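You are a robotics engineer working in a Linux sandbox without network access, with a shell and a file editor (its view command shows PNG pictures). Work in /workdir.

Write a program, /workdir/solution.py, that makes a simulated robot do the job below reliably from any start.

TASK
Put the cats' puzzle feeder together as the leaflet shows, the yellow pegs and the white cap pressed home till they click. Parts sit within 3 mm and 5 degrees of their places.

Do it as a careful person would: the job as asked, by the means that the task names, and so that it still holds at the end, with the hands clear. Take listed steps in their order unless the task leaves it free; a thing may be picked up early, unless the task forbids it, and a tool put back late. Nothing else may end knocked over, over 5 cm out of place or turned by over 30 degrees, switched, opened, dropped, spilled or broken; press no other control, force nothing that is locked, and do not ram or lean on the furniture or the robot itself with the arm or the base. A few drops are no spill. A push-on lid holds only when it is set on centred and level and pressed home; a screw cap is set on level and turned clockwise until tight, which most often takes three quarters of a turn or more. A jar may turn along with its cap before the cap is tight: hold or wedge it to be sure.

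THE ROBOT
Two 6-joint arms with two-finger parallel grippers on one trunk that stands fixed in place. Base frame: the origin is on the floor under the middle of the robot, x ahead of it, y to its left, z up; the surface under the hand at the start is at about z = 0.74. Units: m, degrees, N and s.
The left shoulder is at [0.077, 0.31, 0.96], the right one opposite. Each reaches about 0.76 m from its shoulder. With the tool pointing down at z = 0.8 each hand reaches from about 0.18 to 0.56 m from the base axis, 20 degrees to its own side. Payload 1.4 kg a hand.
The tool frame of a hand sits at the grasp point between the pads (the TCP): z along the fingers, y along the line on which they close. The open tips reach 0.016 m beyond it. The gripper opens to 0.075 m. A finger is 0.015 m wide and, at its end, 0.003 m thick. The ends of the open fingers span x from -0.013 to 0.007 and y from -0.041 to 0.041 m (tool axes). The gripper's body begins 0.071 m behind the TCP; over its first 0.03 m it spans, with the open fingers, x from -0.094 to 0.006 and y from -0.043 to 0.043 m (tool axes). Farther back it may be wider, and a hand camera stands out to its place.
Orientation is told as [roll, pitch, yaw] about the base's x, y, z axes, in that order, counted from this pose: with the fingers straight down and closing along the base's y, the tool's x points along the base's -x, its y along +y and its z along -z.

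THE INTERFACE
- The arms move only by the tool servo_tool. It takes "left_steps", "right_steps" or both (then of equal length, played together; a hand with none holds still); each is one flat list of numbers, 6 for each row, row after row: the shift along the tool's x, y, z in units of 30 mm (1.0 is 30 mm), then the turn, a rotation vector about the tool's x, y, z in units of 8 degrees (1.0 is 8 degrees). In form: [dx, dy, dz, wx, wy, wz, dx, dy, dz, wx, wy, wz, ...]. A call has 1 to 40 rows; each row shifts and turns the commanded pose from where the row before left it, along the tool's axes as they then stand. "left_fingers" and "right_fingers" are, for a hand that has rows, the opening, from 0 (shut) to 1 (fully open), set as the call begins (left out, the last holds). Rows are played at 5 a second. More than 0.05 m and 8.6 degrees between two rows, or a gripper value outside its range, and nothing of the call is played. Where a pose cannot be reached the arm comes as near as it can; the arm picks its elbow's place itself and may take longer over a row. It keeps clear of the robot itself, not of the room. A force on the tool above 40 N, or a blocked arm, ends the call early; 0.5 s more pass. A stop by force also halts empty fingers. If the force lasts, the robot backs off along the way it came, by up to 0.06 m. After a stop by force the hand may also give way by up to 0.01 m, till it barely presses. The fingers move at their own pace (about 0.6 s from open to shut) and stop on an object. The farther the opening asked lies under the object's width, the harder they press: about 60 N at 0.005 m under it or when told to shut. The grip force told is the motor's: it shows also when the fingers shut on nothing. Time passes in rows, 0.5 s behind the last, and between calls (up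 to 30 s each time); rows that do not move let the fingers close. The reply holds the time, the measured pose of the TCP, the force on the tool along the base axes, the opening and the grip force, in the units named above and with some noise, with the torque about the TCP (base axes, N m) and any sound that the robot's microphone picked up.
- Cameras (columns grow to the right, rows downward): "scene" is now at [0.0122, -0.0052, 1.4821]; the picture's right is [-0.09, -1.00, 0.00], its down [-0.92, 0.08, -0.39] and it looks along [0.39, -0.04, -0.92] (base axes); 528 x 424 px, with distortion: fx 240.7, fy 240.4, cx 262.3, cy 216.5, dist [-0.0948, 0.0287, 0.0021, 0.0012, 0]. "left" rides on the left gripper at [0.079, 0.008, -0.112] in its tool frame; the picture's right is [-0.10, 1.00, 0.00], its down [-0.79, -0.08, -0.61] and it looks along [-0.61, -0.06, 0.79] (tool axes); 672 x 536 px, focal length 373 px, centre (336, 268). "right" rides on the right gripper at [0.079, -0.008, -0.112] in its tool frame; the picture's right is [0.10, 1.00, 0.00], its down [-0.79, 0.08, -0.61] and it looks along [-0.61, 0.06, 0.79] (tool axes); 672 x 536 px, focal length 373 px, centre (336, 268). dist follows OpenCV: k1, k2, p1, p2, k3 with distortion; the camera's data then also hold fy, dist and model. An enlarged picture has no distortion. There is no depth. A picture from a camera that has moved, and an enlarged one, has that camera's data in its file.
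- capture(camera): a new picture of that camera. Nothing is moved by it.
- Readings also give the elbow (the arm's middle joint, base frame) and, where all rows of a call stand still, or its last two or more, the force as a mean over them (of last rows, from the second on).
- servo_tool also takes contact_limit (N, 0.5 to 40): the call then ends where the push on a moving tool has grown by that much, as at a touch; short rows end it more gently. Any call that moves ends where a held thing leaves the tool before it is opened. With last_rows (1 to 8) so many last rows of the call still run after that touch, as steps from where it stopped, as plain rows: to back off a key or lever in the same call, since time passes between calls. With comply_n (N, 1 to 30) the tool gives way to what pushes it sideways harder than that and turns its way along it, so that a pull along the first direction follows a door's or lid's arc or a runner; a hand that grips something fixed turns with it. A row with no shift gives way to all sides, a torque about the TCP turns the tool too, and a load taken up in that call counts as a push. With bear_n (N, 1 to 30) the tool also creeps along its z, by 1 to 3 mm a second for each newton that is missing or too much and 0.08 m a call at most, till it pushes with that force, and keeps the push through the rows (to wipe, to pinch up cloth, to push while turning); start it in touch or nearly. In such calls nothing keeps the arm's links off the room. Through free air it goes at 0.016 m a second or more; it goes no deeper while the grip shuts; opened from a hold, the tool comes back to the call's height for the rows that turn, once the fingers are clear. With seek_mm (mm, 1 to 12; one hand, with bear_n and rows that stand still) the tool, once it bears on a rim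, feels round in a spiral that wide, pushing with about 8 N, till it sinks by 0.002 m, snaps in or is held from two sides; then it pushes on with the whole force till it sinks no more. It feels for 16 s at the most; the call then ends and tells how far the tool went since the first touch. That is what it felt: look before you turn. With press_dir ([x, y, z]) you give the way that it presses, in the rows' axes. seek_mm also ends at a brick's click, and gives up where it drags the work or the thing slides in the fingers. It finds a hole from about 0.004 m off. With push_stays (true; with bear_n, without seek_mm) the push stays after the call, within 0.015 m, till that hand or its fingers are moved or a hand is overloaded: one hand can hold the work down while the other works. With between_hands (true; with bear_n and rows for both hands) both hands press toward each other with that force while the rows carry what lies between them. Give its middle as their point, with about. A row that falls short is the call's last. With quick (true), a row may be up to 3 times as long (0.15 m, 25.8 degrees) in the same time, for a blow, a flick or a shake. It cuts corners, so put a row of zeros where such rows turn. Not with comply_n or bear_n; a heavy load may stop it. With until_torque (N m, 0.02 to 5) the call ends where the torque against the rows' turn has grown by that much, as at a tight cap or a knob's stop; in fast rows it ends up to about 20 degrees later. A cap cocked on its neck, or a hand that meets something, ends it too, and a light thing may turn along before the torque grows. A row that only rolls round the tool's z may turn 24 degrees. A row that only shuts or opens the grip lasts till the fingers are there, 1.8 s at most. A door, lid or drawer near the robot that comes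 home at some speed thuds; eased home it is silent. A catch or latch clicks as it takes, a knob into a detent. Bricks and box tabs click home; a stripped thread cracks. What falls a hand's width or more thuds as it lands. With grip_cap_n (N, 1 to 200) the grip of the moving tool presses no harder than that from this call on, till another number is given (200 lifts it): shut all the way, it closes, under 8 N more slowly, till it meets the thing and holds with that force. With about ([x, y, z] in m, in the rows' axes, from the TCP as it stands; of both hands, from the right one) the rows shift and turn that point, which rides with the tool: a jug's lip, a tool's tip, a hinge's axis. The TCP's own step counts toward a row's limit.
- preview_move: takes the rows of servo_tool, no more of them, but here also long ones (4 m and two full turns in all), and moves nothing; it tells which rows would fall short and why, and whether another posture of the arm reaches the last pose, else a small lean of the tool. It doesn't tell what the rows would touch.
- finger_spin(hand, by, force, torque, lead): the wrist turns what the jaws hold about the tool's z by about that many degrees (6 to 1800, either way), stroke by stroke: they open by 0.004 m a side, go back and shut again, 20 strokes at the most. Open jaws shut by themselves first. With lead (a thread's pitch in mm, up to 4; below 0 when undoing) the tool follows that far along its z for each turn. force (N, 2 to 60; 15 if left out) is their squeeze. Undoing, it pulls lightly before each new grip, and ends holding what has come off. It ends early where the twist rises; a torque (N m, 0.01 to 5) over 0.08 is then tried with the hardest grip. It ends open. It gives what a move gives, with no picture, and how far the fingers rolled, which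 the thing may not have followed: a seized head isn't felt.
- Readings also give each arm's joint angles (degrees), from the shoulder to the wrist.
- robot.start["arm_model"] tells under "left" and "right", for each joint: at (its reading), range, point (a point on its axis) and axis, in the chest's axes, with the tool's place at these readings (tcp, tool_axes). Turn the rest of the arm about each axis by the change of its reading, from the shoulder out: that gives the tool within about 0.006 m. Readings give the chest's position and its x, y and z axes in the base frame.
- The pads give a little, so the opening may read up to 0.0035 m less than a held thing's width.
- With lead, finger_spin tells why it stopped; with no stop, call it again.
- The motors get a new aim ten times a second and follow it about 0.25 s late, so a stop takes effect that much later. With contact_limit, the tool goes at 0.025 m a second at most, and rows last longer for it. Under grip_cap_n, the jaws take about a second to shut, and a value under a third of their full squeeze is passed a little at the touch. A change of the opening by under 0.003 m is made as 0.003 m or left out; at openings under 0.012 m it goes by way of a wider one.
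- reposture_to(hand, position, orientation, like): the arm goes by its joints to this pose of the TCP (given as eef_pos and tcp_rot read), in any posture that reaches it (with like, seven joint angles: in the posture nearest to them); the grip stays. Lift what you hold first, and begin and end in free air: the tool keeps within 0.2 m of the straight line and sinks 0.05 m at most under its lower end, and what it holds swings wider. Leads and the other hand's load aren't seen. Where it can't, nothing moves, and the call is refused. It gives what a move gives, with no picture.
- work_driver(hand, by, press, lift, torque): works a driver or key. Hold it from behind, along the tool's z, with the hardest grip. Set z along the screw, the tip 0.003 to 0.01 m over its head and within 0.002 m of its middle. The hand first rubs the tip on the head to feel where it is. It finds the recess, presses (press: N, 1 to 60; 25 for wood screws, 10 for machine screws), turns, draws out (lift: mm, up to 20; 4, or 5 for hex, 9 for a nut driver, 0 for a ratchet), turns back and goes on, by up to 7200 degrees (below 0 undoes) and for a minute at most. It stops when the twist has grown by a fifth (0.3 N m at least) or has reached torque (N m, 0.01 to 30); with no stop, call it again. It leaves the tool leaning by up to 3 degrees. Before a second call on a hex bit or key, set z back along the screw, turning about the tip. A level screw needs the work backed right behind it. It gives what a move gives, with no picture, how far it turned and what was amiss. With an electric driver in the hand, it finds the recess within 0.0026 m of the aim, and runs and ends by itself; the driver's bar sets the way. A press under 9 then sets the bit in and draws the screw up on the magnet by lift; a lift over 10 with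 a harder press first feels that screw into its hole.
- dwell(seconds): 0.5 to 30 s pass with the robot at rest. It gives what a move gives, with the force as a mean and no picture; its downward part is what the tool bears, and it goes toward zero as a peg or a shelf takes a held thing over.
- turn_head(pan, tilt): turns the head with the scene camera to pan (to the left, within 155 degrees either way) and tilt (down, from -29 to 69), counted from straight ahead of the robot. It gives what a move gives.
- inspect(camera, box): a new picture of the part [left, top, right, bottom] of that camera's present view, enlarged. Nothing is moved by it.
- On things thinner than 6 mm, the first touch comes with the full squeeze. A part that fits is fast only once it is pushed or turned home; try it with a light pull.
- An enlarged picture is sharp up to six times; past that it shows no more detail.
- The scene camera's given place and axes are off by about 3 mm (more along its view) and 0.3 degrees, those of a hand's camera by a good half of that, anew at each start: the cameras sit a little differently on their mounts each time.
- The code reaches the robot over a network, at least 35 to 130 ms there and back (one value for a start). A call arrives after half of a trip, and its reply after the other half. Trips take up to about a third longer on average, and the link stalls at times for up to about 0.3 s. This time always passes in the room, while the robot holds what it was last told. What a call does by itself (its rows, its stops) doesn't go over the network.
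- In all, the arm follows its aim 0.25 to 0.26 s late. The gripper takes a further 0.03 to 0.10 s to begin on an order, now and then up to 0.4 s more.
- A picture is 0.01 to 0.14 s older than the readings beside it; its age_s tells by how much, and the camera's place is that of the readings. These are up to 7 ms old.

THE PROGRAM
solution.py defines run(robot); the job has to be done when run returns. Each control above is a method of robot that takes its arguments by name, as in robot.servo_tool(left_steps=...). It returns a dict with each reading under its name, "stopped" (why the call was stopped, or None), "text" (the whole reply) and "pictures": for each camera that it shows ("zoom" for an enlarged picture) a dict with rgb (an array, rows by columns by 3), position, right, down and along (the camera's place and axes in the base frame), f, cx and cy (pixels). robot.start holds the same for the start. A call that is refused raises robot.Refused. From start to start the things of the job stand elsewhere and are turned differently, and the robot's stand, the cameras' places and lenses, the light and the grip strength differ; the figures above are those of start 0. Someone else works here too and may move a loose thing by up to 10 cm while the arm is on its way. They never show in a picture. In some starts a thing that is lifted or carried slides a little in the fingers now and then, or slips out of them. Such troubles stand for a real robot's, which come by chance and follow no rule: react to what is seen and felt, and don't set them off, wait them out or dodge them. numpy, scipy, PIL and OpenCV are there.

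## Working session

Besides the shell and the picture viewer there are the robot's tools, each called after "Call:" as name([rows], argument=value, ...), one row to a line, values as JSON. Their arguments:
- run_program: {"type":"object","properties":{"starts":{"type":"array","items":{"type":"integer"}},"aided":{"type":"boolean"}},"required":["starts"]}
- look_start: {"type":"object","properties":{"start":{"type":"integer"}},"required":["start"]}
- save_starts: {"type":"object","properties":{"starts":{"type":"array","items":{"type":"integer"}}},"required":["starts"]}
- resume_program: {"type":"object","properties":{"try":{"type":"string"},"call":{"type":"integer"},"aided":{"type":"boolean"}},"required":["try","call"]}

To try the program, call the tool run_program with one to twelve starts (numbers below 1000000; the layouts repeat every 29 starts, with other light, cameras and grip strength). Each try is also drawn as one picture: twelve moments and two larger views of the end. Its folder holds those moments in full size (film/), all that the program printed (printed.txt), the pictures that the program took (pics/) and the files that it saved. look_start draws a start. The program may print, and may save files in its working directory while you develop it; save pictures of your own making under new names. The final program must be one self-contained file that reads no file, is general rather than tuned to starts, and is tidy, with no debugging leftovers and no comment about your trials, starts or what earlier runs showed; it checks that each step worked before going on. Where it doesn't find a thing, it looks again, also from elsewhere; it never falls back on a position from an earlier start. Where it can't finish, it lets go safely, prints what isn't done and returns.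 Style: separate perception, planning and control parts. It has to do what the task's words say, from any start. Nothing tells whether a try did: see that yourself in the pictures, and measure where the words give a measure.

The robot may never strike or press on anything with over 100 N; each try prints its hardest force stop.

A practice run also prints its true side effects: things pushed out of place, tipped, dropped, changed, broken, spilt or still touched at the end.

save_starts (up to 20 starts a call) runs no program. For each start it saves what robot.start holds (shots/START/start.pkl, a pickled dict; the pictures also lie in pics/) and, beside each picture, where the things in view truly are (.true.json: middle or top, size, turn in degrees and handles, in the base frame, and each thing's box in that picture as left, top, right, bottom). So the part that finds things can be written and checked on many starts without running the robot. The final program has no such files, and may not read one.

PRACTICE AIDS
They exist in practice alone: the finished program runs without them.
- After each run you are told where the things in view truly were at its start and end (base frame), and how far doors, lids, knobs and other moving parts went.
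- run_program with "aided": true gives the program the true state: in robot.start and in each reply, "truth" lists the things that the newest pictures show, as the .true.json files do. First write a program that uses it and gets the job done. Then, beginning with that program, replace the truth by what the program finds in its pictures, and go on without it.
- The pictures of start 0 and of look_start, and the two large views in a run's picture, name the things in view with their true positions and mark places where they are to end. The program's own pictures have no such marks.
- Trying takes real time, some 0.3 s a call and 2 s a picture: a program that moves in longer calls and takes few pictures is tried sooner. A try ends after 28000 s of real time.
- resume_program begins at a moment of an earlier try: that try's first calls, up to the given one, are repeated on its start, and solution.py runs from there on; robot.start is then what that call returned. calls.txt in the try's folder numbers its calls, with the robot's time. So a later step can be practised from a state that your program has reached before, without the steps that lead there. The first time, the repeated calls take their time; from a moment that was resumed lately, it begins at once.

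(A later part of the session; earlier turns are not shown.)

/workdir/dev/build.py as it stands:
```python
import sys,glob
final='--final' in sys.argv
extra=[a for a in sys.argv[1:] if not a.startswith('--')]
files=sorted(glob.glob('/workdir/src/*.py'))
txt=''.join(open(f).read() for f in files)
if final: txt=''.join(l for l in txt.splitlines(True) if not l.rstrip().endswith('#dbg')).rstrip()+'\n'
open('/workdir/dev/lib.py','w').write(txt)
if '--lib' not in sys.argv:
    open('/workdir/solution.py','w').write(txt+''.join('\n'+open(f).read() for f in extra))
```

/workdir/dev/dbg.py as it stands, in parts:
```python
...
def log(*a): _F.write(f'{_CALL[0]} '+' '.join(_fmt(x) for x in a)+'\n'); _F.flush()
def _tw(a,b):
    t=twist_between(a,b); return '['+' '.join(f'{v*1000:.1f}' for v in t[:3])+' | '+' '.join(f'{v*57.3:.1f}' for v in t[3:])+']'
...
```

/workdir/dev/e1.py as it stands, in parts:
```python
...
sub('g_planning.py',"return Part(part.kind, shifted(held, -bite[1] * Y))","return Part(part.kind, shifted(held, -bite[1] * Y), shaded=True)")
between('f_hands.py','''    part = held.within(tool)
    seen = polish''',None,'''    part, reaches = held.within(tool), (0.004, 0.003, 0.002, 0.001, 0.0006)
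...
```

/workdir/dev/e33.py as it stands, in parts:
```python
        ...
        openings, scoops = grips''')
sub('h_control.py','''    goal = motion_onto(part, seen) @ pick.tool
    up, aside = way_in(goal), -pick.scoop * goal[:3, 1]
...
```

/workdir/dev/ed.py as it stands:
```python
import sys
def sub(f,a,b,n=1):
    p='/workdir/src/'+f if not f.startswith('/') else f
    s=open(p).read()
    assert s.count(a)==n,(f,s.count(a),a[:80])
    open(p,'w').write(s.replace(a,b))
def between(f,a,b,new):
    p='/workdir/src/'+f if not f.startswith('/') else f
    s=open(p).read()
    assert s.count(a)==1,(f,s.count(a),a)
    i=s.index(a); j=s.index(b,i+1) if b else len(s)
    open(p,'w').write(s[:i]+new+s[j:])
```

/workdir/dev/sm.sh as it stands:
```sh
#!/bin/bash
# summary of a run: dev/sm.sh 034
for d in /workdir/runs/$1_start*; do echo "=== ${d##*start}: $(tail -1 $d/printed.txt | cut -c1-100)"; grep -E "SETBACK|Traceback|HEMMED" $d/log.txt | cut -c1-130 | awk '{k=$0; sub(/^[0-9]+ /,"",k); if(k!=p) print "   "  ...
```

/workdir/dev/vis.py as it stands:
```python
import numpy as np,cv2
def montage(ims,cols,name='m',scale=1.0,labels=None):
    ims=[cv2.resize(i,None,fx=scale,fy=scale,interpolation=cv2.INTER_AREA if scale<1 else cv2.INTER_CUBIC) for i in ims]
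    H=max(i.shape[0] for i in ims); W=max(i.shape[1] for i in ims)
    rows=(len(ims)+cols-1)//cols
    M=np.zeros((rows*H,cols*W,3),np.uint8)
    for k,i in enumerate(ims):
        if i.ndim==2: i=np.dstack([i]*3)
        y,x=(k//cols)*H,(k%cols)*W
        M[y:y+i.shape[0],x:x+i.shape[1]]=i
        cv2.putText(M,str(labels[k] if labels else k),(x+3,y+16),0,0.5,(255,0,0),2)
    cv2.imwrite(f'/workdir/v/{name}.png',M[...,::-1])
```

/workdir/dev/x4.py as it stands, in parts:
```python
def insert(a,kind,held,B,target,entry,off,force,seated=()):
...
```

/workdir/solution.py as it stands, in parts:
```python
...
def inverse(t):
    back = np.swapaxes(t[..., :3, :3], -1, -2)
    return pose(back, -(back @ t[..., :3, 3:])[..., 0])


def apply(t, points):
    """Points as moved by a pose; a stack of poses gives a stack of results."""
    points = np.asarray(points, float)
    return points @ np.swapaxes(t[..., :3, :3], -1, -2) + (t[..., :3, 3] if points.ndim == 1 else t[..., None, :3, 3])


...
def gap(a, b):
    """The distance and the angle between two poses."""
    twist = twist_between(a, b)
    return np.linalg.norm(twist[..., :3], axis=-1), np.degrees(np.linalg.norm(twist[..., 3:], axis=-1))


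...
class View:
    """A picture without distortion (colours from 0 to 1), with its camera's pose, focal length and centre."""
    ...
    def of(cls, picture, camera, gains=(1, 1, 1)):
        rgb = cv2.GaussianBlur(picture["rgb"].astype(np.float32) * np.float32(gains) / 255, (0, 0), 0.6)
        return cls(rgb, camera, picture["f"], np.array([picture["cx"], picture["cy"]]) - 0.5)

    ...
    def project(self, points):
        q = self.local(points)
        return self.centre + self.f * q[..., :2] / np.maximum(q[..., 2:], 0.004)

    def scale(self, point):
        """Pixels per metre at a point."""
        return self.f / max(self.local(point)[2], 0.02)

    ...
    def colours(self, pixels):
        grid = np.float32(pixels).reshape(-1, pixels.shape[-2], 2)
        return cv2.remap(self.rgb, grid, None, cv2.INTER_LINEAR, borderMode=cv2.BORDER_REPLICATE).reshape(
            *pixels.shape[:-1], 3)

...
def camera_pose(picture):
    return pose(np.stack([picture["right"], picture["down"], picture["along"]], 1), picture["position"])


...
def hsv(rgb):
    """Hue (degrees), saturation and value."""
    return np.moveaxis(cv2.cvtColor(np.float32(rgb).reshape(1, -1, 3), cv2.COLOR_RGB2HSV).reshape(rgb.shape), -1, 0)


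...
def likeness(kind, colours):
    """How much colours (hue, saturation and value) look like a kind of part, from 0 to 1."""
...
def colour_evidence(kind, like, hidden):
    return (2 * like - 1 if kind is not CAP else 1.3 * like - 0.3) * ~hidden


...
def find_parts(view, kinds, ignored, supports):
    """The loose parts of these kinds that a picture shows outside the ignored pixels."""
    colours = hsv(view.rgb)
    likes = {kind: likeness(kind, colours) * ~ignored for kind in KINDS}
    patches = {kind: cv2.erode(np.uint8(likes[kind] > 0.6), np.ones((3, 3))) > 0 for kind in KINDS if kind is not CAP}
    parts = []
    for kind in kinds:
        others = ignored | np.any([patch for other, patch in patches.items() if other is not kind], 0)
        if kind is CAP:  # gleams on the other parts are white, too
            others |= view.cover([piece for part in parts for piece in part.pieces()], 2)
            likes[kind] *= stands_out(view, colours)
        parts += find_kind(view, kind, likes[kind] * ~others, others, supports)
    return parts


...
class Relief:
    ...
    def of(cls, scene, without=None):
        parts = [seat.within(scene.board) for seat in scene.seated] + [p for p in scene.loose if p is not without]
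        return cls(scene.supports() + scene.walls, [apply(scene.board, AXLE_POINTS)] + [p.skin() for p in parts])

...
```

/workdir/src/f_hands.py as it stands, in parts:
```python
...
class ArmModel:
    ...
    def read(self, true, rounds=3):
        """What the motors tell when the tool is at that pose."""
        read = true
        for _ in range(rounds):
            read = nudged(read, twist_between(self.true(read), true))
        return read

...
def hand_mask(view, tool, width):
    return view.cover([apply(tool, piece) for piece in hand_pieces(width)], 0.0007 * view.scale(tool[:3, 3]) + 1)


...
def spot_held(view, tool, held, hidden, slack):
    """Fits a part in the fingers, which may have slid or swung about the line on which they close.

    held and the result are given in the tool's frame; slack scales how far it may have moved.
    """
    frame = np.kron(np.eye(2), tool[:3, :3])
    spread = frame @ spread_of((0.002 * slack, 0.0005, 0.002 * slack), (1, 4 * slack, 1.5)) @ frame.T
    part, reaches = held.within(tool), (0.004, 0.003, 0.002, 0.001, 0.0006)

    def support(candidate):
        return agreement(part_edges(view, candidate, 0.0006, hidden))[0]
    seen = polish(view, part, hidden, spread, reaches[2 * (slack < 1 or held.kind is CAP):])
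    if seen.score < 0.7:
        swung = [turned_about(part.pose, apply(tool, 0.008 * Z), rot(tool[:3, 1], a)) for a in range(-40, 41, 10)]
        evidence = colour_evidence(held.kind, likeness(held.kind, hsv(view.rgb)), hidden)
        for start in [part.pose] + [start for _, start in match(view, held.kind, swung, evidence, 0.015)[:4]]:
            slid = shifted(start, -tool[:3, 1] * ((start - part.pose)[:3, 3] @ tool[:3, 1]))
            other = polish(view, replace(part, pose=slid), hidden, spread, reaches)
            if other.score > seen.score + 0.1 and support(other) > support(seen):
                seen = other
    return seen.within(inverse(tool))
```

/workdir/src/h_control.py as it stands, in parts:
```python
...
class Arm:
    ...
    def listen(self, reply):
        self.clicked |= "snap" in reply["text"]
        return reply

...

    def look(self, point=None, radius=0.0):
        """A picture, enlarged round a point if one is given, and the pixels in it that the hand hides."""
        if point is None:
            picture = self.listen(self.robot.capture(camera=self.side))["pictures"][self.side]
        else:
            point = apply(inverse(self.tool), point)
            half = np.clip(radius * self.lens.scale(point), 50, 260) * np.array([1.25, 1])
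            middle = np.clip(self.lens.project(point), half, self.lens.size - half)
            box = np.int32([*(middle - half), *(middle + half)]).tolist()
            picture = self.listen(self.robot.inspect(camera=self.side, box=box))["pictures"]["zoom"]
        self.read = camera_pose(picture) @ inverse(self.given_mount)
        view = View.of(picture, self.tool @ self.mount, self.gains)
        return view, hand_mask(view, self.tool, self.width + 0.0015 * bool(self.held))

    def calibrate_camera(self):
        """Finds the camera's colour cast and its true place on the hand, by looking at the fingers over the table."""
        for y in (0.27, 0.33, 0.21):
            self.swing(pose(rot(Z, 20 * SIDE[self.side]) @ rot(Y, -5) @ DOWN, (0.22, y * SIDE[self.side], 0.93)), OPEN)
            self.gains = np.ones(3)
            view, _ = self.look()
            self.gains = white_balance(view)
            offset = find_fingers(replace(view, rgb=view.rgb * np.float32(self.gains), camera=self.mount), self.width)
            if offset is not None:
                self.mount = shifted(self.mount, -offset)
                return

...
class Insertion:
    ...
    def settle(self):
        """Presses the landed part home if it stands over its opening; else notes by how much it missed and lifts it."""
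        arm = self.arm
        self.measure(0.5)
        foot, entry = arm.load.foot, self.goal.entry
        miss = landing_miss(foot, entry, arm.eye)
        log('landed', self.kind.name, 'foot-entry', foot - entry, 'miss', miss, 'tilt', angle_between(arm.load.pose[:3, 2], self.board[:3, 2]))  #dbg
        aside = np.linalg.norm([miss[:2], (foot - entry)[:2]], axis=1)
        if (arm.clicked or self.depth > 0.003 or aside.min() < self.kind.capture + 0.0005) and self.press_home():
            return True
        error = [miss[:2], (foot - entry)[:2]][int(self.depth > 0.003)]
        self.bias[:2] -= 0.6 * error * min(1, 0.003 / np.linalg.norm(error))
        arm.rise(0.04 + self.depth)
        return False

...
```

```bash
cd /workdir && grep -nE "^(33[5-9]|34[0-9]|35[0-9]|36[0-9]) " runs/043_start2040/log.txt | cut -c1-170 | head -50; cd dev && python3 lk.py 043_start2040 345
```

```text
208:335 SURVEY real 590 cpu 80 sim 378 [363.1 -23.5] 97.44 seated 6 loose 7 trays 4
209:335 PICK tunnel [701.6 -560.1 767.6] t 90.28 merit -1.65 right r0.69 tilt60 spin1 lean2 m15 el52 (-12, 21, 24, 4, 0, -7, 10, 90, 0) w3+14 scoop0
210:337   part tunnel [2.8 -0.7 1.4] turn 2.30 score 0.96
211:339   check tunnel [0.6 2.3 -0.6] turn 0.38 score 0.93
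212:340     go r [-1.0 -0.3 -0.3 | -0.1 0.1 -0.0] w 17.70
213:341     go r [-0.2 -1.3 1.3 | -0.1 -0.1 0.0] w 18.00
214:341   reached r [-0.2 -1.3 -0.7 | -0.3 -0.3 -0.2] along 0.76
215:342   grip 8.10
216:343     go r [-2.7 0.9 -17.4 | 0.6 1.5 -0.0] w 8.10
217:345   held tunnel [3.9 -4.1 -5.5 | 0.8 0.5 0.4] score 0.42
218:345 ONWARD PutDown -6.09 right r0.31 tilt50 spin-55 lean-44 m30 el145 [296.9 -504.6 799.5]
219:348   press 2 3 False z 57.58
220:349   eased z 57.67
221:350   let go z 57.18
222:360 SURVEY real 635 cpu 86 sim 408 [363.0 -23.5] 97.44 seated 6 loose 7 trays 4
223:360 PICK tunnel [320.5 -502.3 767.7] t 90.80 merit -0.19 right r0.33 tilt31 spin93 lean31 m25 el119 (0, 0, -3, 9, 0, 0, 8, -60, 0) w53+14 scoop0
224:363   part tunnel [3.9 -3.1 -0.3] turn 1.59 score 0.85
225:365   check tunnel [-0.7 0.5 0.3] turn 0.16 score 0.64
226:366     go r [2.1 -0.4 0.2 | -0.0 -0.0 -0.0] w 66.70
227:367     go r [-0.5 1.0 -0.4 | 0.1 0.1 -0.1] w 66.70
228:367   reached r [-0.5 1.0 -2.4 | 0.2 0.2 -0.0] along 2.35
229:368   grip 52.40
```

View /workdir/v/m.png

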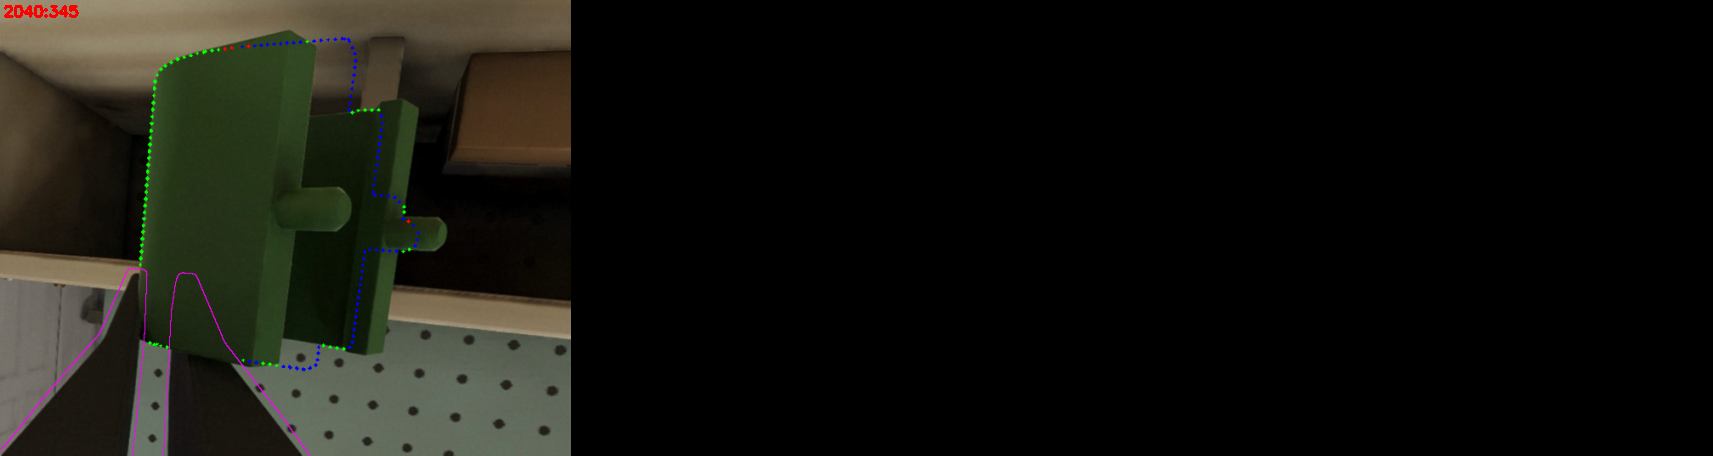

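```bash
cd /workdir && cp -r src src_bak_045 && python3 - <<'E'
import sys; sys.path.insert(0,'dev')
from ed import *
sub('f_hands.py','''    if seen.score < 0.7:
        swung''','''    if seen.score < 0.82:
        swung''')
sub('f_hands.py','''        evidence = colour_evidence(held.kind, likeness(held.kind, hsv(view.rgb)), hidden)
''','''        colours = hsv(view.rgb)
        evidence = colour_evidence(held.kind, likeness(held.kind, colours), hidden | (colours[2] < 0.2))
''')
sub('f_hands.py','''other.score > seen.score + 0.1 and''','''other.score > max(seen.score + 0.07, 0.5) and''')
sub('h_control.py','''[int(self.depth > 0.003)]''','''[int(self.depth > 0.003 and not self.kind.clicks)]''')
between('h_control.py','''    def look(self, point=None, radius=0.0):''','''    def calibrate_camera''','''    def picture(self, point, radius):
        """A picture of the hand's camera, enlarged round a point if one is given."""
        if point is None:
            return self.listen(self.robot.capture(camera=self.side))["pictures"][self.side]
        point = apply(inverse(self.tool), point)
        half = np.clip(radius * self.lens.scale(point), 50, 260) * np.array([1.25, 1])
        middle = np.clip(self.lens.project(point), half, self.lens.size - half)
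        box = np.int32([*(middle - half), *(middle + half)]).tolist()
        return self.listen(self.robot.inspect(camera=self.side, box=box))["pictures"]["zoom"]

    def look(self, point=None, radius=0.0):
        """A view, taken once the arm has come to rest, and the pixels in it that the hand hides."""
        for _ in range(4):
            before, picture = self.read, self.picture(point, radius)
            self.read = camera_pose(picture) @ inverse(self.given_mount)
            if gap(before, self.read)[0] > 0.0005: log('  moving', _tw(before, self.read), 'age', picture.get('age_s'))  #dbg
            if gap(before, self.read)[0] < 0.001:
                break
        view = View.of(picture, self.tool @ self.mount, self.gains)
        return view, hand_mask(view, self.tool, self.width + 0.0015 * bool(self.held))

''')
E
python3 dev/build.py dev/dbg.py && python3 -c "import ast;ast.parse(open('solution.py').read())"
```

```text
(no output)
```

Call:
run_program(starts=[2127,2132,2134,2136,2138,2139,2140,2141,2142,2143,2144,2145])

```text
start 2127: the program ran to its end; ended at 991 s after 929 calls; force stops 0; side effects: none; picture: runs/046_start2127/film.png
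truly, at the start (base frame, m): puzzle board middle [0.481, -0.133, 0.773], turned 161.0 degrees; treat cup middle [0.474, 0.162, 0.764], turned -100.0 degrees; cup lid middle [0.35, 0.215, 0.754], turned -43.0 degrees; treat cup middle [0.58, 0.185, 0.764], turned -90.0 degrees; cup lid middle [0.539, 0.358, 0.754], turned -31.0 degrees; treat cup middle [0.663, 0.185, 0.764], turned -90.0 degrees; cup lid middle [0.574, 0.265, 0.76], turned -7.0 degrees; paw tunnel middle [0.705, -0.561, 0.768], turned -153.0 degrees; paddle spinner middle [0.565, -0.47, 0.76], turned -45.0 degrees; puzzle peg middle [0.416, -0.387, 0.747], turned -154.0 degrees; puzzle peg middle [0.691, -0.41, 0.753], turned 94.0 degrees; puzzle peg middle [0.644, -0.414, 0.765], turned -179.0 degrees; puzzle peg middle [0.722, -0.365, 0.747], turned 6.0 degrees; axle cap middle [0.417, -0.477, 0.749], turned -139.0 degrees; cup board middle [0.58, 0.225, 0.743], turned -90.0 degrees
truly, at the end (base frame, m): puzzle board middle [0.343, -0.023, 0.773], turned 90.0 degrees; treat cup middle [0.287, -0.112, 0.77], turned -134.0 degrees; cup lid middle [0.287, -0.023, 0.795], turned -88.0 degrees; treat cup middle [0.287, -0.023, 0.77], turned -156.0 degrees; cup lid middle [0.286, -0.111, 0.795], turned -94.0 degrees; treat cup middle [0.288, 0.067, 0.77], turned 164.0 degrees; cup lid middle [0.287, 0.067, 0.795], turned -65.0 degrees; paw tunnel middle [0.39, -0.123, 0.784], turned -90.0 degrees; paddle spinner middle [0.39, 0.074, 0.78], turned 44.0 degrees; puzzle peg middle [0.417, -0.051, 0.783], turned -6.0 degrees; puzzle peg middle [0.365, 0.001, 0.783], turned 141.0 degrees; puzzle peg middle [0.417, 0.001, 0.783], turned -21.0 degrees; puzzle peg middle [0.365, -0.051, 0.783],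 turned 85.0 degrees; axle cap middle [0.39, 0.075, 0.805], turned 0.0 degrees
The feeder is put together.

start 2132: the program ran to its end; ended at 995 s after 897 calls; force stops 0; side effects: none; picture: runs/046_start2132/film.png
truly, at the start (base frame, m): puzzle board middle [0.501, -0.063, 0.773], turned -150.0 degrees; treat cup middle [0.478, 0.17, 0.764], turned 100.0 degrees; cup lid middle [0.326, 0.282, 0.754], turned 180.0 degrees; treat cup middle [0.525, 0.364, 0.758], turned 84.0 degrees; cup lid middle [0.589, 0.223, 0.76], turned -87.0 degrees; treat cup middle [0.628, 0.362, 0.758], turned -110.0 degrees; cup lid middle [0.566, 0.289, 0.76], turned 8.0 degrees; paddle spinner middle [0.576, -0.483, 0.76], turned 102.0 degrees; puzzle peg middle [0.407, -0.353, 0.747], turned 165.0 degrees; puzzle peg middle [0.482, -0.531, 0.753], turned 13.0 degrees; axle cap middle [0.37, -0.471, 0.749], turned 133.0 degrees; spinner board middle [0.573, -0.443, 0.75], turned -88.0 degrees; cup board middle [0.58, 0.225, 0.743], turned -90.0 degrees
truly, at the end (base frame, m): puzzle board middle [0.387, -0.068, 0.773], turned -160.0 degrees; treat cup middle [0.491, -0.09, 0.77], turned 88.0 degrees; cup lid middle [0.321, -0.148, 0.795], turned 133.0 degrees; treat cup middle [0.405, -0.119, 0.77], turned 81.0 degrees; cup lid middle [0.49, -0.089, 0.795], turned -108.0 degrees; treat cup middle [0.321, -0.149, 0.77], turned 128.0 degrees; cup lid middle [0.406, -0.118, 0.795], turned 26.0 degrees; paw tunnel middle [0.464, 0.011, 0.784], turned 19.0 degrees; paddle spinner middle [0.279, -0.058, 0.78], turned -115.0 degrees; puzzle peg middle [0.388, 0.011, 0.783], turned -76.0 degrees; puzzle peg middle [0.357, -0.055, 0.783], turned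 -144.0 degrees; puzzle peg middle [0.406, -0.038, 0.783], turned 62.0 degrees; puzzle peg middle [0.339, -0.006, 0.783], turned 44.0 degrees; axle cap middle [0.279, -0.058, 0.805], turned -168.0 degrees
Setback: the right arm was stopped: stopped in row 13 (right hand): the held thing left the tool; the commanded pose is now the measured one
Setback: the left fingers shut to 0.0240 m instead of 0.0150 m
The feeder is put together.

start 2134: the program ran to its end; ended at 877 s after 835 calls; force stops 1, the hardest at 40 N; side effects: none; picture: runs/046_start2134/film.png
truly, at the start (base frame, m): puzzle board middle [0.466, -0.01, 0.773], turned 36.0 degrees; treat cup middle [0.396, 0.277, 0.762], turned 135.0 degrees; cup lid middle [0.39, 0.431, 0.754], turned 12.0 degrees; treat cup middle [0.469, 0.301, 0.764], turned 85.0 degrees; cup lid middle [0.626, 0.354, 0.76], turned -128.0 degrees; treat cup middle [0.516, 0.417, 0.762], turned 67.0 degrees; cup lid middle [0.594, 0.472, 0.754], turned 99.0 degrees; paw tunnel middle [0.665, -0.391, 0.77], turned -74.0 degrees; paddle spinner middle [0.515, -0.37, 0.76], turned -45.0 degrees; puzzle peg middle [0.335, -0.308, 0.747], turned 141.0 degrees; puzzle peg middle [0.687, -0.295, 0.747], turned -6.0 degrees; puzzle peg middle [0.537, -0.234, 0.747], turned 79.0 degrees; puzzle peg middle [0.62, -0.283, 0.777], turned 0.0 degrees; axle cap middle [0.301, -0.367, 0.749], turned -138.0 degrees; spinner board middle [0.53, -0.335, 0.75], turned -90.0 degrees; cup board middle [0.53, 0.325, 0.743], turned -90.0 degrees
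truly, at the end (base frame, m): puzzle board middle [0.341, -0.017, 0.773], turned 82.0 degrees; treat cup middle [0.274, -0.097, 0.77], turned 85.0 degrees; cup lid middle [0.274, -0.097, 0.795], turned -64.0 degrees; treat cup middle [0.286, -0.009, 0.77], turned 36.0 degrees; cup lid middle [0.3, 0.081, 0.795], turned 154.0 degrees; treat cup middle [0.299, 0.081, 0.77], turned -50.0 degrees; cup lid middle [0.287, -0.008, 0.795], turned 10.0 degrees; paw tunnel middle [0.374, -0.124, 0.784], turned -98.0 degrees; paddle spinner middle [0.4, 0.073, 0.78], turned 36.0 degrees; puzzle peg middle [0.418, -0.004, 0.783], turned -54.0 degrees; puzzle peg middle [0.366, 0.004, 0.783], turned 84.0 degrees; puzzle peg middle [0.359, -0.048, 0.783], turned -99.0 degrees; puzzle peg middle [0.41, -0.055, 0.783], turned -9.0 degrees; axle cap middle [0.401, 0.073, 0.805], turned -70.0 degrees
The feeder is put together.

start 2136: the program ran to its end; ended at 1181 s after 1092 calls; force stops 0; side effects: none; picture: runs/046_start2136/film.png
truly, at the start (base frame, m): puzzle board middle [0.471, 0.076, 0.773], turned 38.0 degrees; treat cup middle [0.303, 0.321, 0.758], turned 19.0 degrees; cup lid middle [0.373, 0.445, 0.754], turned -107.0 degrees; treat cup middle [0.467, 0.499, 0.758], turned 165.0 degrees; treat cup middle [0.572, 0.332, 0.764], turned -7.0 degrees; cup lid middle [0.552, 0.492, 0.754], turned 19.0 degrees; paw tunnel middle [0.666, -0.373, 0.767], turned 44.0 degrees; paddle spinner middle [0.521, -0.328, 0.76], turned -41.0 degrees; puzzle peg middle [0.346, -0.218, 0.747], turned -123.0 degrees; puzzle peg middle [0.603, -0.268, 0.753], turned -81.0 degrees; puzzle peg middle [0.522, -0.214, 0.753], turned -80.0 degrees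; puzzle peg middle [0.671, -0.239, 0.75], turned 82.0 degrees; axle cap middle [0.302, -0.316, 0.749], turned -13.0 degrees; cup board middle [0.53, 0.375, 0.743], turned -90.0 degrees; spinner board middle [0.534, -0.292, 0.75], turned -86.0 degrees
truly, at the end (base frame, m): puzzle board middle [0.374, -0.009, 0.773], turned 22.0 degrees; treat cup middle [0.27, 0.008, 0.77], turned -35.0 degrees; cup lid middle [0.436, 0.075, 0.795], turned -170.0 degrees; treat cup middle [0.437, 0.075, 0.77], turned 109.0 degrees; cup lid middle [0.271, 0.008, 0.795], turned 151.0 degrees; treat cup middle [0.354, 0.042, 0.77], turned -44.0 degrees; cup lid middle [0.353, 0.043, 0.795], turned -27.0 degrees; paw tunnel middle [0.3, -0.092, 0.784], turned 22.0 degrees; paddle spinner middle [0.483, -0.015, 0.78], turned -23.0 degrees; puzzle peg middle [0.425, -0.069, 0.783], turned -63.0 degrees; puzzle peg middle [0.377, -0.088, 0.783], turned -42.0 degrees; puzzle peg middle [0.357, -0.04, 0.783], turned -164.0 degrees; puzzle peg middle [0.405, -0.021, 0.783], turned -104.0 degrees; axle cap middle [0.483, -0.015, 0.805], turned 156.0 degrees
Setback: the left fingers shut to 0.0259 m instead of 0.0150 m
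Setback: the left fingers shut to 0.0259 m instead of 0.0150 m
Setback: the left fingers shut to 0.0256 m instead of 0.0150 m
Setback: the fingers have landed on something beside the peg
Setback: the peg slipped out
The feeder is put together.

start 2138: the program ran to its end; ended at 972 s after 864 calls; force stops 0; side effects: none; picture: runs/046_start2138/film.png
truly, at the start (base frame, m): puzzle board middle [0.513, -0.135, 0.773], turned 33.0 degrees; treat cup middle [0.457, 0.111, 0.764], turned 150.0 degrees; cup lid middle [0.325, 0.248, 0.754], turned -156.0 degrees; treat cup middle [0.47, 0.324, 0.758], turned 167.0 degrees; cup lid middle [0.584, 0.325, 0.754], turned 173.0 degrees; treat cup middle [0.615, 0.129, 0.764], turned -92.0 degrees; cup lid middle [0.539, 0.191, 0.76], turned -121.0 degrees; paw tunnel middle [0.671, -0.572, 0.771], turned 45.0 degrees; paddle spinner middle [0.508, -0.533, 0.76], turned -49.0 degrees; puzzle peg middle [0.38, -0.396, 0.747], turned -68.0 degrees; puzzle peg middle [0.645, -0.474, 0.753], turned 106.0 degrees; puzzle peg middle [0.607, -0.403, 0.747], turned 60.0 degrees; puzzle peg middle [0.645, -0.427, 0.753], turned -158.0 degrees; axle cap middle [0.429, -0.527, 0.755], turned -4.0 degrees; cup board middle [0.533, 0.171, 0.743], turned -92.0 degrees; spinner board middle [0.526, -0.499, 0.75], turned -94.0 degrees
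truly, at the end (base frame, m): puzzle board middle [0.367, -0.041, 0.773], turned -10.0 degrees; treat cup middle [0.465, -0.002, 0.77], turned 142.0 degrees; cup lid middle [0.376, 0.014, 0.795], turned 170.0 degrees; treat cup middle [0.377, 0.014, 0.77], turned 118.0 degrees; cup lid middle [0.464, -0.002, 0.795], turned 130.0 degrees; treat cup middle [0.287, 0.031, 0.77], turned -169.0 degrees; cup lid middle [0.287, 0.031, 0.795], turned -160.0 degrees; paw tunnel middle [0.259, -0.07, 0.784], turned 169.0 degrees; paddle spinner middle [0.454, -0.103, 0.78], turned -56.0 degrees; puzzle peg middle [0.377, -0.118, 0.783], turned -34.0 degrees; puzzle peg middle [0.335, -0.057, 0.783], turned -60.0 degrees; puzzle peg middle [0.386, -0.067, 0.783], turned -96.0 degrees; puzzle peg middle [0.326, -0.108, 0.783], turned -134.0 degrees; axle cap middle [0.455, -0.103, 0.805], turned 52.0 degrees
The feeder is put together.

start 2139: the program ran to its end; ended at 927 s after 887 calls; force stops 0; side effects: none; picture: runs/046_start2139/film.png
truly, at the start (base frame, m): puzzle board middle [0.504, 0.099, 0.773], turned 5.0 degrees; treat cup middle [0.31, 0.27, 0.758], turned -97.0 degrees; cup lid middle [0.3, 0.454, 0.754], turned -162.0 degrees; treat cup middle [0.53, 0.335, 0.764], turned -90.0 degrees; treat cup middle [0.62, 0.39, 0.764], turned 170.0 degrees; cup lid middle [0.491, 0.522, 0.754], turned 118.0 degrees; paw tunnel middle [0.632, -0.387, 0.767], turned -175.0 degrees; paddle spinner middle [0.43, -0.337, 0.76], turned 97.0 degrees; puzzle peg middle [0.343, -0.238, 0.747], turned -109.0 degrees; puzzle peg middle [0.598, -0.266, 0.753], turned -72.0 degrees; puzzle peg middle [0.685, -0.27, 0.747], turned 156.0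 degrees; puzzle peg middle [0.556, -0.208, 0.753], turned -104.0 degrees; axle cap middle [0.27, -0.301, 0.749], turned -17.0 degrees; cup board middle [0.53, 0.375, 0.743], turned -90.0 degrees; spinner board middle [0.525, -0.283, 0.75], turned -92.0 degrees
truly, at the end (base frame, m): puzzle board middle [0.419, 0.034, 0.773], turned -24.0 degrees; treat cup middle [0.44, 0.085, 0.77], turned -85.0 degrees; cup lid middle [0.439, 0.085, 0.795], turned 112.0 degrees; treat cup middle [0.523, 0.048, 0.77], turned -117.0 degrees; cup lid middle [0.357, 0.122, 0.795], turned 99.0 degrees; treat cup middle [0.358, 0.121, 0.77], turned 155.0 degrees; cup lid middle [0.522, 0.049, 0.795], turned 78.0 degrees; paw tunnel middle [0.308, 0.029, 0.784], turned 157.0 degrees; paddle spinner middle [0.49, -0.048, 0.78], turned -158.0 degrees; puzzle peg middle [0.411, -0.044, 0.783], turned -29.0 degrees; puzzle peg middle [0.384, 0.025, 0.783], turned -90.0 degrees; puzzle peg middle [0.363, -0.023, 0.783], turned -4.0 degrees; puzzle peg middle [0.432, 0.004, 0.783], turned -82.0 degrees; axle cap middle [0.49, -0.047, 0.805], turned -45.0 degrees
The feeder is put together.

start 2140: the program ran to its end; ended at 904 s after 855 calls; force stops 0; side effects: none; picture: runs/046_start2140/film.png
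truly, at the start (base frame, m): puzzle board middle [0.473, -0.167, 0.773], turned 158.0 degrees; treat cup middle [0.464, 0.237, 0.764], turned 26.0 degrees; cup lid middle [0.306, 0.317, 0.754], turned 139.0 degrees; treat cup middle [0.539, 0.267, 0.764], turned 20.0 degrees; cup lid middle [0.462, 0.35, 0.754], turned -130.0 degrees; treat cup middle [0.574, 0.356, 0.758], turned -164.0 degrees; cup lid middle [0.618, 0.221, 0.76], turned -58.0 degrees; paw tunnel middle [0.61, -0.47, 0.777], turned -90.0 degrees; paddle spinner middle [0.5, -0.456, 0.76], turned -81.0 degrees; puzzle peg middle [0.416, -0.361, 0.754], turned -51.0 degrees; puzzle peg middle [0.395, -0.499, 0.752], turned -106.0 degrees; puzzle peg middle [0.619, -0.355, 0.753], turned -97.0 degrees; puzzle peg middle [0.609, -0.416, 0.753], turned -108.0 degrees; axle cap middle [0.29, -0.449, 0.749], turned -31.0 degrees; cup board middle [0.53, 0.225, 0.743], turned -90.0 degrees; spinner board middle [0.53, -0.435, 0.75], turned -90.0 degrees
truly, at the end (base frame, m): puzzle board middle [0.362, -0.046, 0.773], turned 119.0 degrees; treat cup middle [0.27, 0.005, 0.77], turned -41.0 degrees; cup lid middle [0.315, -0.074, 0.795], turned 72.0 degrees; treat cup middle [0.359, -0.153, 0.77], turned -49.0 degrees; cup lid middle [0.36, -0.152, 0.795], turned 166.0 degrees; treat cup middle [0.315, -0.073, 0.77], turned 92.0 degrees; cup lid middle [0.269, 0.004, 0.795], turned -137.0 degrees; paw tunnel middle [0.453, -0.11, 0.784], turned -60.0 degrees; paddle spinner middle [0.354, 0.061, 0.78], turned -15.0 degrees; puzzle peg middle [0.395, -0.06, 0.783], turned 35.0 degrees; puzzle peg middle [0.44, -0.034, 0.783], turned 50.0 degrees; puzzle peg middle [0.415, 0.011, 0.783], turned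 -164.0 degrees; puzzle peg middle [0.369, -0.015, 0.783], turned 134.0 degrees; axle cap middle [0.354, 0.061, 0.805], turned 80.0 degrees
Setback: the right arm was stopped: stopped in row 17 (right hand): the held thing left the tool; the commanded pose is now the measured one
Setback: the right arm was stopped: stopped in row 24 (right hand): the held thing left the tool; the commanded pose is now the measured one
The feeder is put together.

start 2141: the program ran to its end; ended at 831 s after 752 calls; force stops 0; side effects: none; picture: runs/046_start2141/film.png
truly, at the start (base frame, m): puzzle board middle [0.511, -0.071, 0.773], turned 147.0 degrees; treat cup middle [0.436, 0.187, 0.763], turned -165.0 degrees; cup lid middle [0.261, 0.347, 0.754], turned -133.0 degrees; treat cup middle [0.529, 0.233, 0.764], turned -91.0 degrees; cup lid middle [0.549, 0.418, 0.754], turned 92.0 degrees; treat cup middle [0.484, 0.312, 0.764], turned -84.0 degrees; cup lid middle [0.578, 0.314, 0.76], turned -179.0 degrees; paw tunnel middle [0.639, -0.487, 0.77], turned 145.0 degrees; paddle spinner middle [0.527, -0.495, 0.758], turned -78.0 degrees; puzzle peg middle [0.454, -0.362, 0.753], turned -82.0 degrees; puzzle peg middle [0.668, -0.379, 0.747], turned -3.0 degrees; puzzle peg middle [0.618, -0.278, 0.747], turned -95.0 degrees; puzzle peg middle [0.663, -0.287, 0.747], turned 26.0 degrees; axle cap middle [0.395, -0.407, 0.749], turned 14.0 degrees; spinner board middle [0.53, -0.385, 0.75], turned -90.0 degrees; cup board middle [0.529, 0.273, 0.743], turned -91.0 degrees
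truly, at the end (base frame, m): puzzle board middle [0.4, -0.022, 0.773], turned 120.0 degrees; treat cup middle [0.307, 0.029, 0.77], turned -146.0 degrees; cup lid middle [0.307, 0.03, 0.795], turned 117.0 degrees; treat cup middle [0.353, -0.049, 0.77], turned -143.0 degrees; cup lid middle [0.352, -0.049, 0.795], turned 27.0 degrees; treat cup middle [0.399, -0.128, 0.77], turned -102.0 degrees; cup lid middle [0.399, -0.127, 0.795], turned -178.0 degrees; paw tunnel middle [0.493, -0.085, 0.784], turned 120.0 degrees; paddle spinner middle [0.391, 0.085, 0.78], turned -15.0 degrees; puzzle peg middle [0.452, 0.036, 0.783], turned 153.0 degrees; puzzle peg middle [0.408, 0.009, 0.783], turned -120.0 degrees; puzzle peg middle [0.478, -0.009, 0.783], turned -155.0 degrees; puzzle peg middle [0.434, -0.036, 0.783], turned -72.0 degrees; axle cap middle [0.391, 0.085, 0.805], turned 29.0 degrees
The feeder is put together.

start 2142: the program ran to its end; ended at 940 s after 884 calls; force stops 0; side effects: none; picture: runs/046_start2142/film.png
truly, at the start (base frame, m): puzzle board middle [0.493, 0.032, 0.773], turned 144.0 degrees; treat cup middle [0.36, 0.282, 0.758], turned 132.0 degrees; cup lid middle [0.372, 0.405, 0.754], turned 148.0 degrees; treat cup middle [0.516, 0.312, 0.764], turned 120.0 degrees; cup lid middle [0.545, 0.473, 0.754], turned 61.0 degrees; treat cup middle [0.663, 0.285, 0.764], turned -90.0 degrees; cup lid middle [0.624, 0.472, 0.754], turned 74.0 degrees; paw tunnel middle [0.66, -0.37, 0.777], turned -90.0 degrees; paddle spinner middle [0.55, -0.415, 0.76], turned -93.0 degrees; puzzle peg middle [0.397, -0.263, 0.747], turned 140.0 degrees; puzzle peg middle [0.724, -0.39, 0.748], turned -19.0 degrees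; puzzle peg middle [0.678, -0.322, 0.754], turned -113.0 degrees; puzzle peg middle [0.483, -0.416, 0.753], turned 139.0 degrees; axle cap middle [0.485, -0.37, 0.755], turned 0.0 degrees; cup board middle [0.58, 0.325, 0.743], turned -90.0 degrees; spinner board middle [0.58, -0.335, 0.75], turned -90.0 degrees
truly, at the end (base frame, m): puzzle board middle [0.361, -0.027, 0.773], turned 96.0 degrees; treat cup middle [0.306, -0.033, 0.77], turned 82.0 degrees; cup lid middle [0.316, -0.121, 0.795], turned 84.0 degrees; treat cup middle [0.315, -0.121, 0.77], turned 69.0 degrees; cup lid middle [0.306, -0.032, 0.795], turned -16.0 degrees; treat cup middle [0.297, 0.056, 0.77], turned -179.0 degrees; cup lid middle [0.296, 0.056, 0.795], turned -18.0 degrees; paw tunnel middle [0.418, -0.121, 0.784], turned -84.0 degrees; paddle spinner middle [0.397, 0.075, 0.78], turned 50.0 degrees; puzzle peg middle [0.437, -0.048, 0.783], turned -129.0 degrees; puzzle peg middle [0.432, 0.004, 0.783], turned 31.0 degrees; puzzle peg middle [0.38, -0.001, 0.783], turned -158.0 degrees; puzzle peg middle [0.386, -0.053, 0.783], turned -131.0 degrees; axle cap middle [0.397, 0.075, 0.805], turned 12.0 degrees
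Setback: the cup can't be seated as it is held
The feeder is put together.

start 2143: the program ran to its end; ended at 845 s after 834 calls; force stops 1, the hardest at 40 N; side effects: none; picture: runs/046_start2143/film.png
truly, at the start (base frame, m): puzzle board middle [0.495, -0.069, 0.773], turned -121.0 degrees; treat cup middle [0.461, 0.199, 0.764], turned -121.0 degrees; cup lid middle [0.337, 0.303, 0.754], turned -103.0 degrees; treat cup middle [0.446, 0.42, 0.758], turned 30.0 degrees; cup lid middle [0.566, 0.306, 0.76], turned 112.0 degrees; treat cup middle [0.583, 0.425, 0.758], turned -45.0 degrees; cup lid middle [0.542, 0.229, 0.76], turned 70.0 degrees; paw tunnel middle [0.613, -0.433, 0.777], turned -98.0 degrees; paddle spinner middle [0.512, -0.406, 0.76], turned -136.0 degrees; puzzle peg middle [0.338, -0.306, 0.747], turned -142.0 degrees; puzzle peg middle [0.619, -0.378, 0.753], turned -91.0 degrees; puzzle peg middle [0.601, -0.315, 0.753], turned 69.0 degrees; puzzle peg middle [0.635, -0.348, 0.777], turned -8.0 degrees; axle cap middle [0.421, -0.4, 0.755], turned 142.0 degrees; cup board middle [0.53, 0.275, 0.743], turned -90.0 degrees; spinner board middle [0.539, -0.387, 0.75], turned -98.0 degrees
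truly, at the end (base frame, m): puzzle board middle [0.357, -0.028, 0.773], turned -176.0 degrees; treat cup middle [0.361, -0.084, 0.77], turned -93.0 degrees; cup lid middle [0.362, -0.084, 0.795], turned -138.0 degrees; treat cup middle [0.272, -0.09, 0.77], turned -50.0 degrees; cup lid middle [0.272, -0.09, 0.795], turned 53.0 degrees; treat cup middle [0.451, -0.078, 0.77], turned -122.0 degrees; cup lid middle [0.451, -0.078, 0.795], turned 28.0 degrees; paw tunnel middle [0.453, 0.026, 0.784], turned 4.0 degrees; paddle spinner middle [0.256, 0.01, 0.78], turned -39.0 degrees; puzzle peg middle [0.331, -0.008, 0.783], turned -42.0 degrees; puzzle peg middle [0.328, 0.044, 0.783], turned -40.0 degrees; puzzle peg middle [0.38, 0.047, 0.783], turned -74.0 degrees; puzzle peg middle [0.383, -0.004, 0.783], turned 85.0 degrees; axle cap middle [0.256, 0.011, 0.805], turned -169.0 degrees
Setback: the lid has moved
Setback: the right arm was stopped: stopped in row 1 (right hand): the force on the tool passed its limit at 40 N (the readings are from after the stop); the commanded pose is now the measured one
The feeder is put together.

start 2144: the program ran to its end; ended at 911 s after 847 calls; force stops 1, the hardest at 40 N; side effects: none; picture: runs/046_start2144/film.png
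truly, at the start (base frame, m): puzzle board middle [0.534, 0.077, 0.773], turned 98.0 degrees; treat cup middle [0.314, 0.262, 0.758], turned 37.0 degrees; cup lid middle [0.417, 0.462, 0.759], turned -34.0 degrees; cup lid middle [0.588, 0.495, 0.754], turned 14.0 degrees; treat cup middle [0.625, 0.355, 0.764], turned -104.0 degrees; cup lid middle [0.51, 0.52, 0.754], turned -175.0 degrees; paw tunnel middle [0.564, -0.174, 0.767], turned -172.0 degrees; paddle spinner middle [0.515, -0.32, 0.76], turned -45.0 degrees; puzzle peg middle [0.364, -0.267, 0.748], turned 75.0 degrees; puzzle peg middle [0.6, -0.267, 0.753], turned -114.0 degrees; puzzle peg middle [0.663, -0.194, 0.748], turned -174.0 degrees; puzzle peg middle [0.666, -0.247, 0.751], turned 67.0 degrees; axle cap middle [0.298, -0.297, 0.749], turned -120.0 degrees; cup board middle [0.53, 0.375, 0.743], turned -90.0 degrees; spinner board middle [0.53, -0.285, 0.75], turned -90.0 degrees
truly, at the end (base frame, m): puzzle board middle [0.35, 0.005, 0.773], turned 121.0 degrees; treat cup middle [0.303, -0.022, 0.77], turned 0.0 degrees; cup lid middle [0.257, 0.055, 0.795], turned 156.0 degrees; treat cup middle [0.35, -0.1, 0.77], turned -148.0 degrees; cup lid middle [0.303, -0.022, 0.795], turned -110.0 degrees; treat cup middle [0.257, 0.055, 0.77], turned -166.0 degrees; cup lid middle [0.35, -0.099, 0.795], turned 99.0 degrees; paw tunnel middle [0.443, -0.057, 0.784], turned -60.0 degrees; paddle spinner middle [0.34, 0.112, 0.78], turned -15.0 degrees; puzzle peg middle [0.428, 0.019, 0.783], turned -59.0 degrees; puzzle peg middle [0.357, 0.037, 0.783], turned -133.0 degrees; puzzle peg middle [0.383, -0.008, 0.783], turned 151.0 degrees; puzzle peg middle [0.402, 0.064, 0.783], turned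 -106.0 degrees; axle cap middle [0.34, 0.113, 0.805], turned -91.0 degrees
Setback: the right fingers shut to 0.0000 m instead of 0.0160 m
The feeder is put together.

start 2145: the program ran to its end; ended at 883 s after 847 calls; force stops 0; side effects: none; picture: runs/046_start2145/film.png
truly, at the start (base frame, m): puzzle board middle [0.484, -0.151, 0.773], turned 177.0 degrees; treat cup middle [0.453, 0.112, 0.758], turned 36.0 degrees; cup lid middle [0.417, 0.197, 0.76], turned -120.0 degrees; treat cup middle [0.514, 0.229, 0.764], turned -166.0 degrees; cup lid middle [0.519, 0.298, 0.76], turned -102.0 degrees; treat cup middle [0.634, 0.185, 0.764], turned -56.0 degrees; cup lid middle [0.621, 0.37, 0.754], turned 153.0 degrees; paw tunnel middle [0.521, -0.426, 0.775], turned 95.0 degrees; paddle spinner middle [0.492, -0.519, 0.76], turned 98.0 degrees; puzzle peg middle [0.426, -0.44, 0.753], turned -11.0 degrees; puzzle peg middle [0.671, -0.471, 0.747], turned -6.0 degrees; puzzle peg middle [0.422, -0.498, 0.753], turned 11.0 degrees; puzzle peg middle [0.608, -0.289, 0.748], turned 72.0 degrees; axle cap middle [0.364, -0.457, 0.749], turned -165.0 degrees; cup board middle [0.53, 0.225, 0.743], turned -90.0 degrees; spinner board middle [0.53, -0.435, 0.75], turned -90.0 degrees
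truly, at the end (base frame, m): puzzle board middle [0.355, -0.045, 0.773], turned 114.0 degrees; treat cup middle [0.342, -0.151, 0.77], turned 17.0 degrees; cup lid middle [0.343, -0.15, 0.795], turned -152.0 degrees; treat cup middle [0.305, -0.066, 0.77], turned 141.0 degrees; cup lid middle [0.305, -0.066, 0.795], turned -166.0 degrees; treat cup middle [0.269, 0.014, 0.77], turned -117.0 degrees; cup lid middle [0.268, 0.014, 0.795], turned 12.0 degrees; paw tunnel middle [0.439, -0.117, 0.784], turned 114.0 degrees; paddle spinner middle [0.357, 0.063, 0.78], turned 159.0 degrees; puzzle peg middle [0.413, 0.007, 0.783], turned -32.0 degrees; puzzle peg middle [0.365, -0.014, 0.783], turned -175.0 degrees; puzzle peg middle [0.387, -0.062, 0.783], turned -62.0 degrees; puzzle peg middle [0.434, -0.041, 0.783], turned -26.0 degrees; axle cap middle [0.358, 0.063, 0.805], turned -90.0 degrees
Setback: the cup has moved
The feeder is put together.
```

```bash
cd /workdir; cp -r src src_bak_046; bash dev/sm.sh 046; for d in runs/046_*; do echo $d $(grep -c moving $d/log.txt); done; grep -h moving runs/046_start2127/log.txt | head -20
```

```text
=== 2127: The feeder is put together.
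=== 2132: The feeder is put together.
   58 SETBACK the right arm was stopped: stopped in row 13 (right hand): the held thing left the tool; the commanded pose is now the 
   631 SETBACK the left fingers shut to 0.0240 m instead of 0.0150 m
=== 2134: The feeder is put together.
   697 SETBACK the left arm was stopped: stopped in row 2 (left hand): the force on the tool passed its limit at 40 N (the readings a
=== 2136: The feeder is put together.
   473 SETBACK the left fingers shut to 0.0259 m instead of 0.0150 m
   601 SETBACK the left fingers shut to 0.0256 m instead of 0.0150 m
   714 SETBACK the fingers have landed on something beside the peg
   835 SETBACK the peg slipped out
=== 2138: The feeder is put together.
=== 2139: The feeder is put together.
=== 2140: The feeder is put together.
   53 SETBACK the right arm was stopped: stopped in row 17 (right hand): the held thing left the tool; the commanded pose is now the 
   72 SETBACK the right arm was stopped: stopped in row 24 (right hand): the held thing left the tool; the commanded pose is now the 
=== 2141: The feeder is put together.
=== 2142: The feeder is put together.
   224 SETBACK the cup can't be seated as it is held
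=== 2143: The feeder is put together.
   311 SETBACK the lid has moved
   822 SETBACK the right arm was stopped: stopped in row 1 (right hand): the force on the tool passed its limit at 40 N (the readings
=== 2144: The feeder is put together.
   658 SETBACK the right fingers shut to 0.0000 m instead of 0.0160 m
   729 SETBACK the left arm was stopped: stopped in row 2 (left hand): the force on the tool passed its limit at 40 N (the readings a
=== 2145: The feeder is put together.
   221 SETBACK the cup has moved
runs/046_start2127 158
runs/046_start2132 141
runs/046_start2134 144
runs/046_start2136 184
runs/046_start2138 136
runs/046_start2139 146
runs/046_start2140 145
runs/046_start2141 122
runs/046_start2142 162
runs/046_start2143 152
runs/046_start2144 144
runs/046_start2145 149
26   moving [-1.6 -1.2 0.8 | -0.1 -0.0 -0.2] age 0.11
27   moving [0.9 0.7 -0.1 | -0.0 -0.0 0.1] age 0.11
30   moving [-1.8 -0.2 -0.3 | -0.0 -0.1 -0.2] age 0.12
31   moving [0.4 0.5 -0.2 | -0.0 0.0 0.1] age 0.11
33   moving [0.2 0.1 1.1 | 0.0 -0.1 0.0] age 0.10
36   moving [-1.0 -0.4 0.5 | 0.0 -0.0 -0.0] age 0.12
40   moving [0.7 1.1 -0.0 | 0.1 -0.1 -0.1] age 0.11
43   moving [-0.6 -0.6 -0.2 | -0.0 -0.0 -0.1] age 0.12
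45   moving [0.7 2.1 -0.1 | 0.1 0.1 -0.0] age 0.12
48   moving [0.7 0.0 0.1 | 0.1 -0.0 -0.3] age 0.12
51   moving [-0.3 -0.1 -0.5 | -0.0 0.0 -0.0] age 0.12
69   moving [0.4 1.9 -0.3 | 0.1 -0.0 0.1] age 0.12
88   moving [-0.8 -1.8 0.3 | -0.0 -0.1 -0.1] age 0.13
89   moving [0.3 0.5 -0.1 | -0.0 -0.0 0.1] age 0.12
91   moving [-0.5 -0.2 -0.0 | -0.1 -0.1 -0.0] age 0.14
96   moving [-0.7 -0.0 0.0 | -0.0 0.0 -0.1] age 0.12
100   moving [-1.6 0.0 -0.2 | 0.1 0.0 -0.0] age 0.13
101   moving [1.5 0.8 0.4 | -0.1 0.0 0.2] age 0.13
103   moving [-0.6 -0.4 -0.0 | 0.0 0.0 -0.0] age 0.13
105   moving [-1.3 -0.4 -0.1 | -0.0 -0.0 0.0] age 0.12
```

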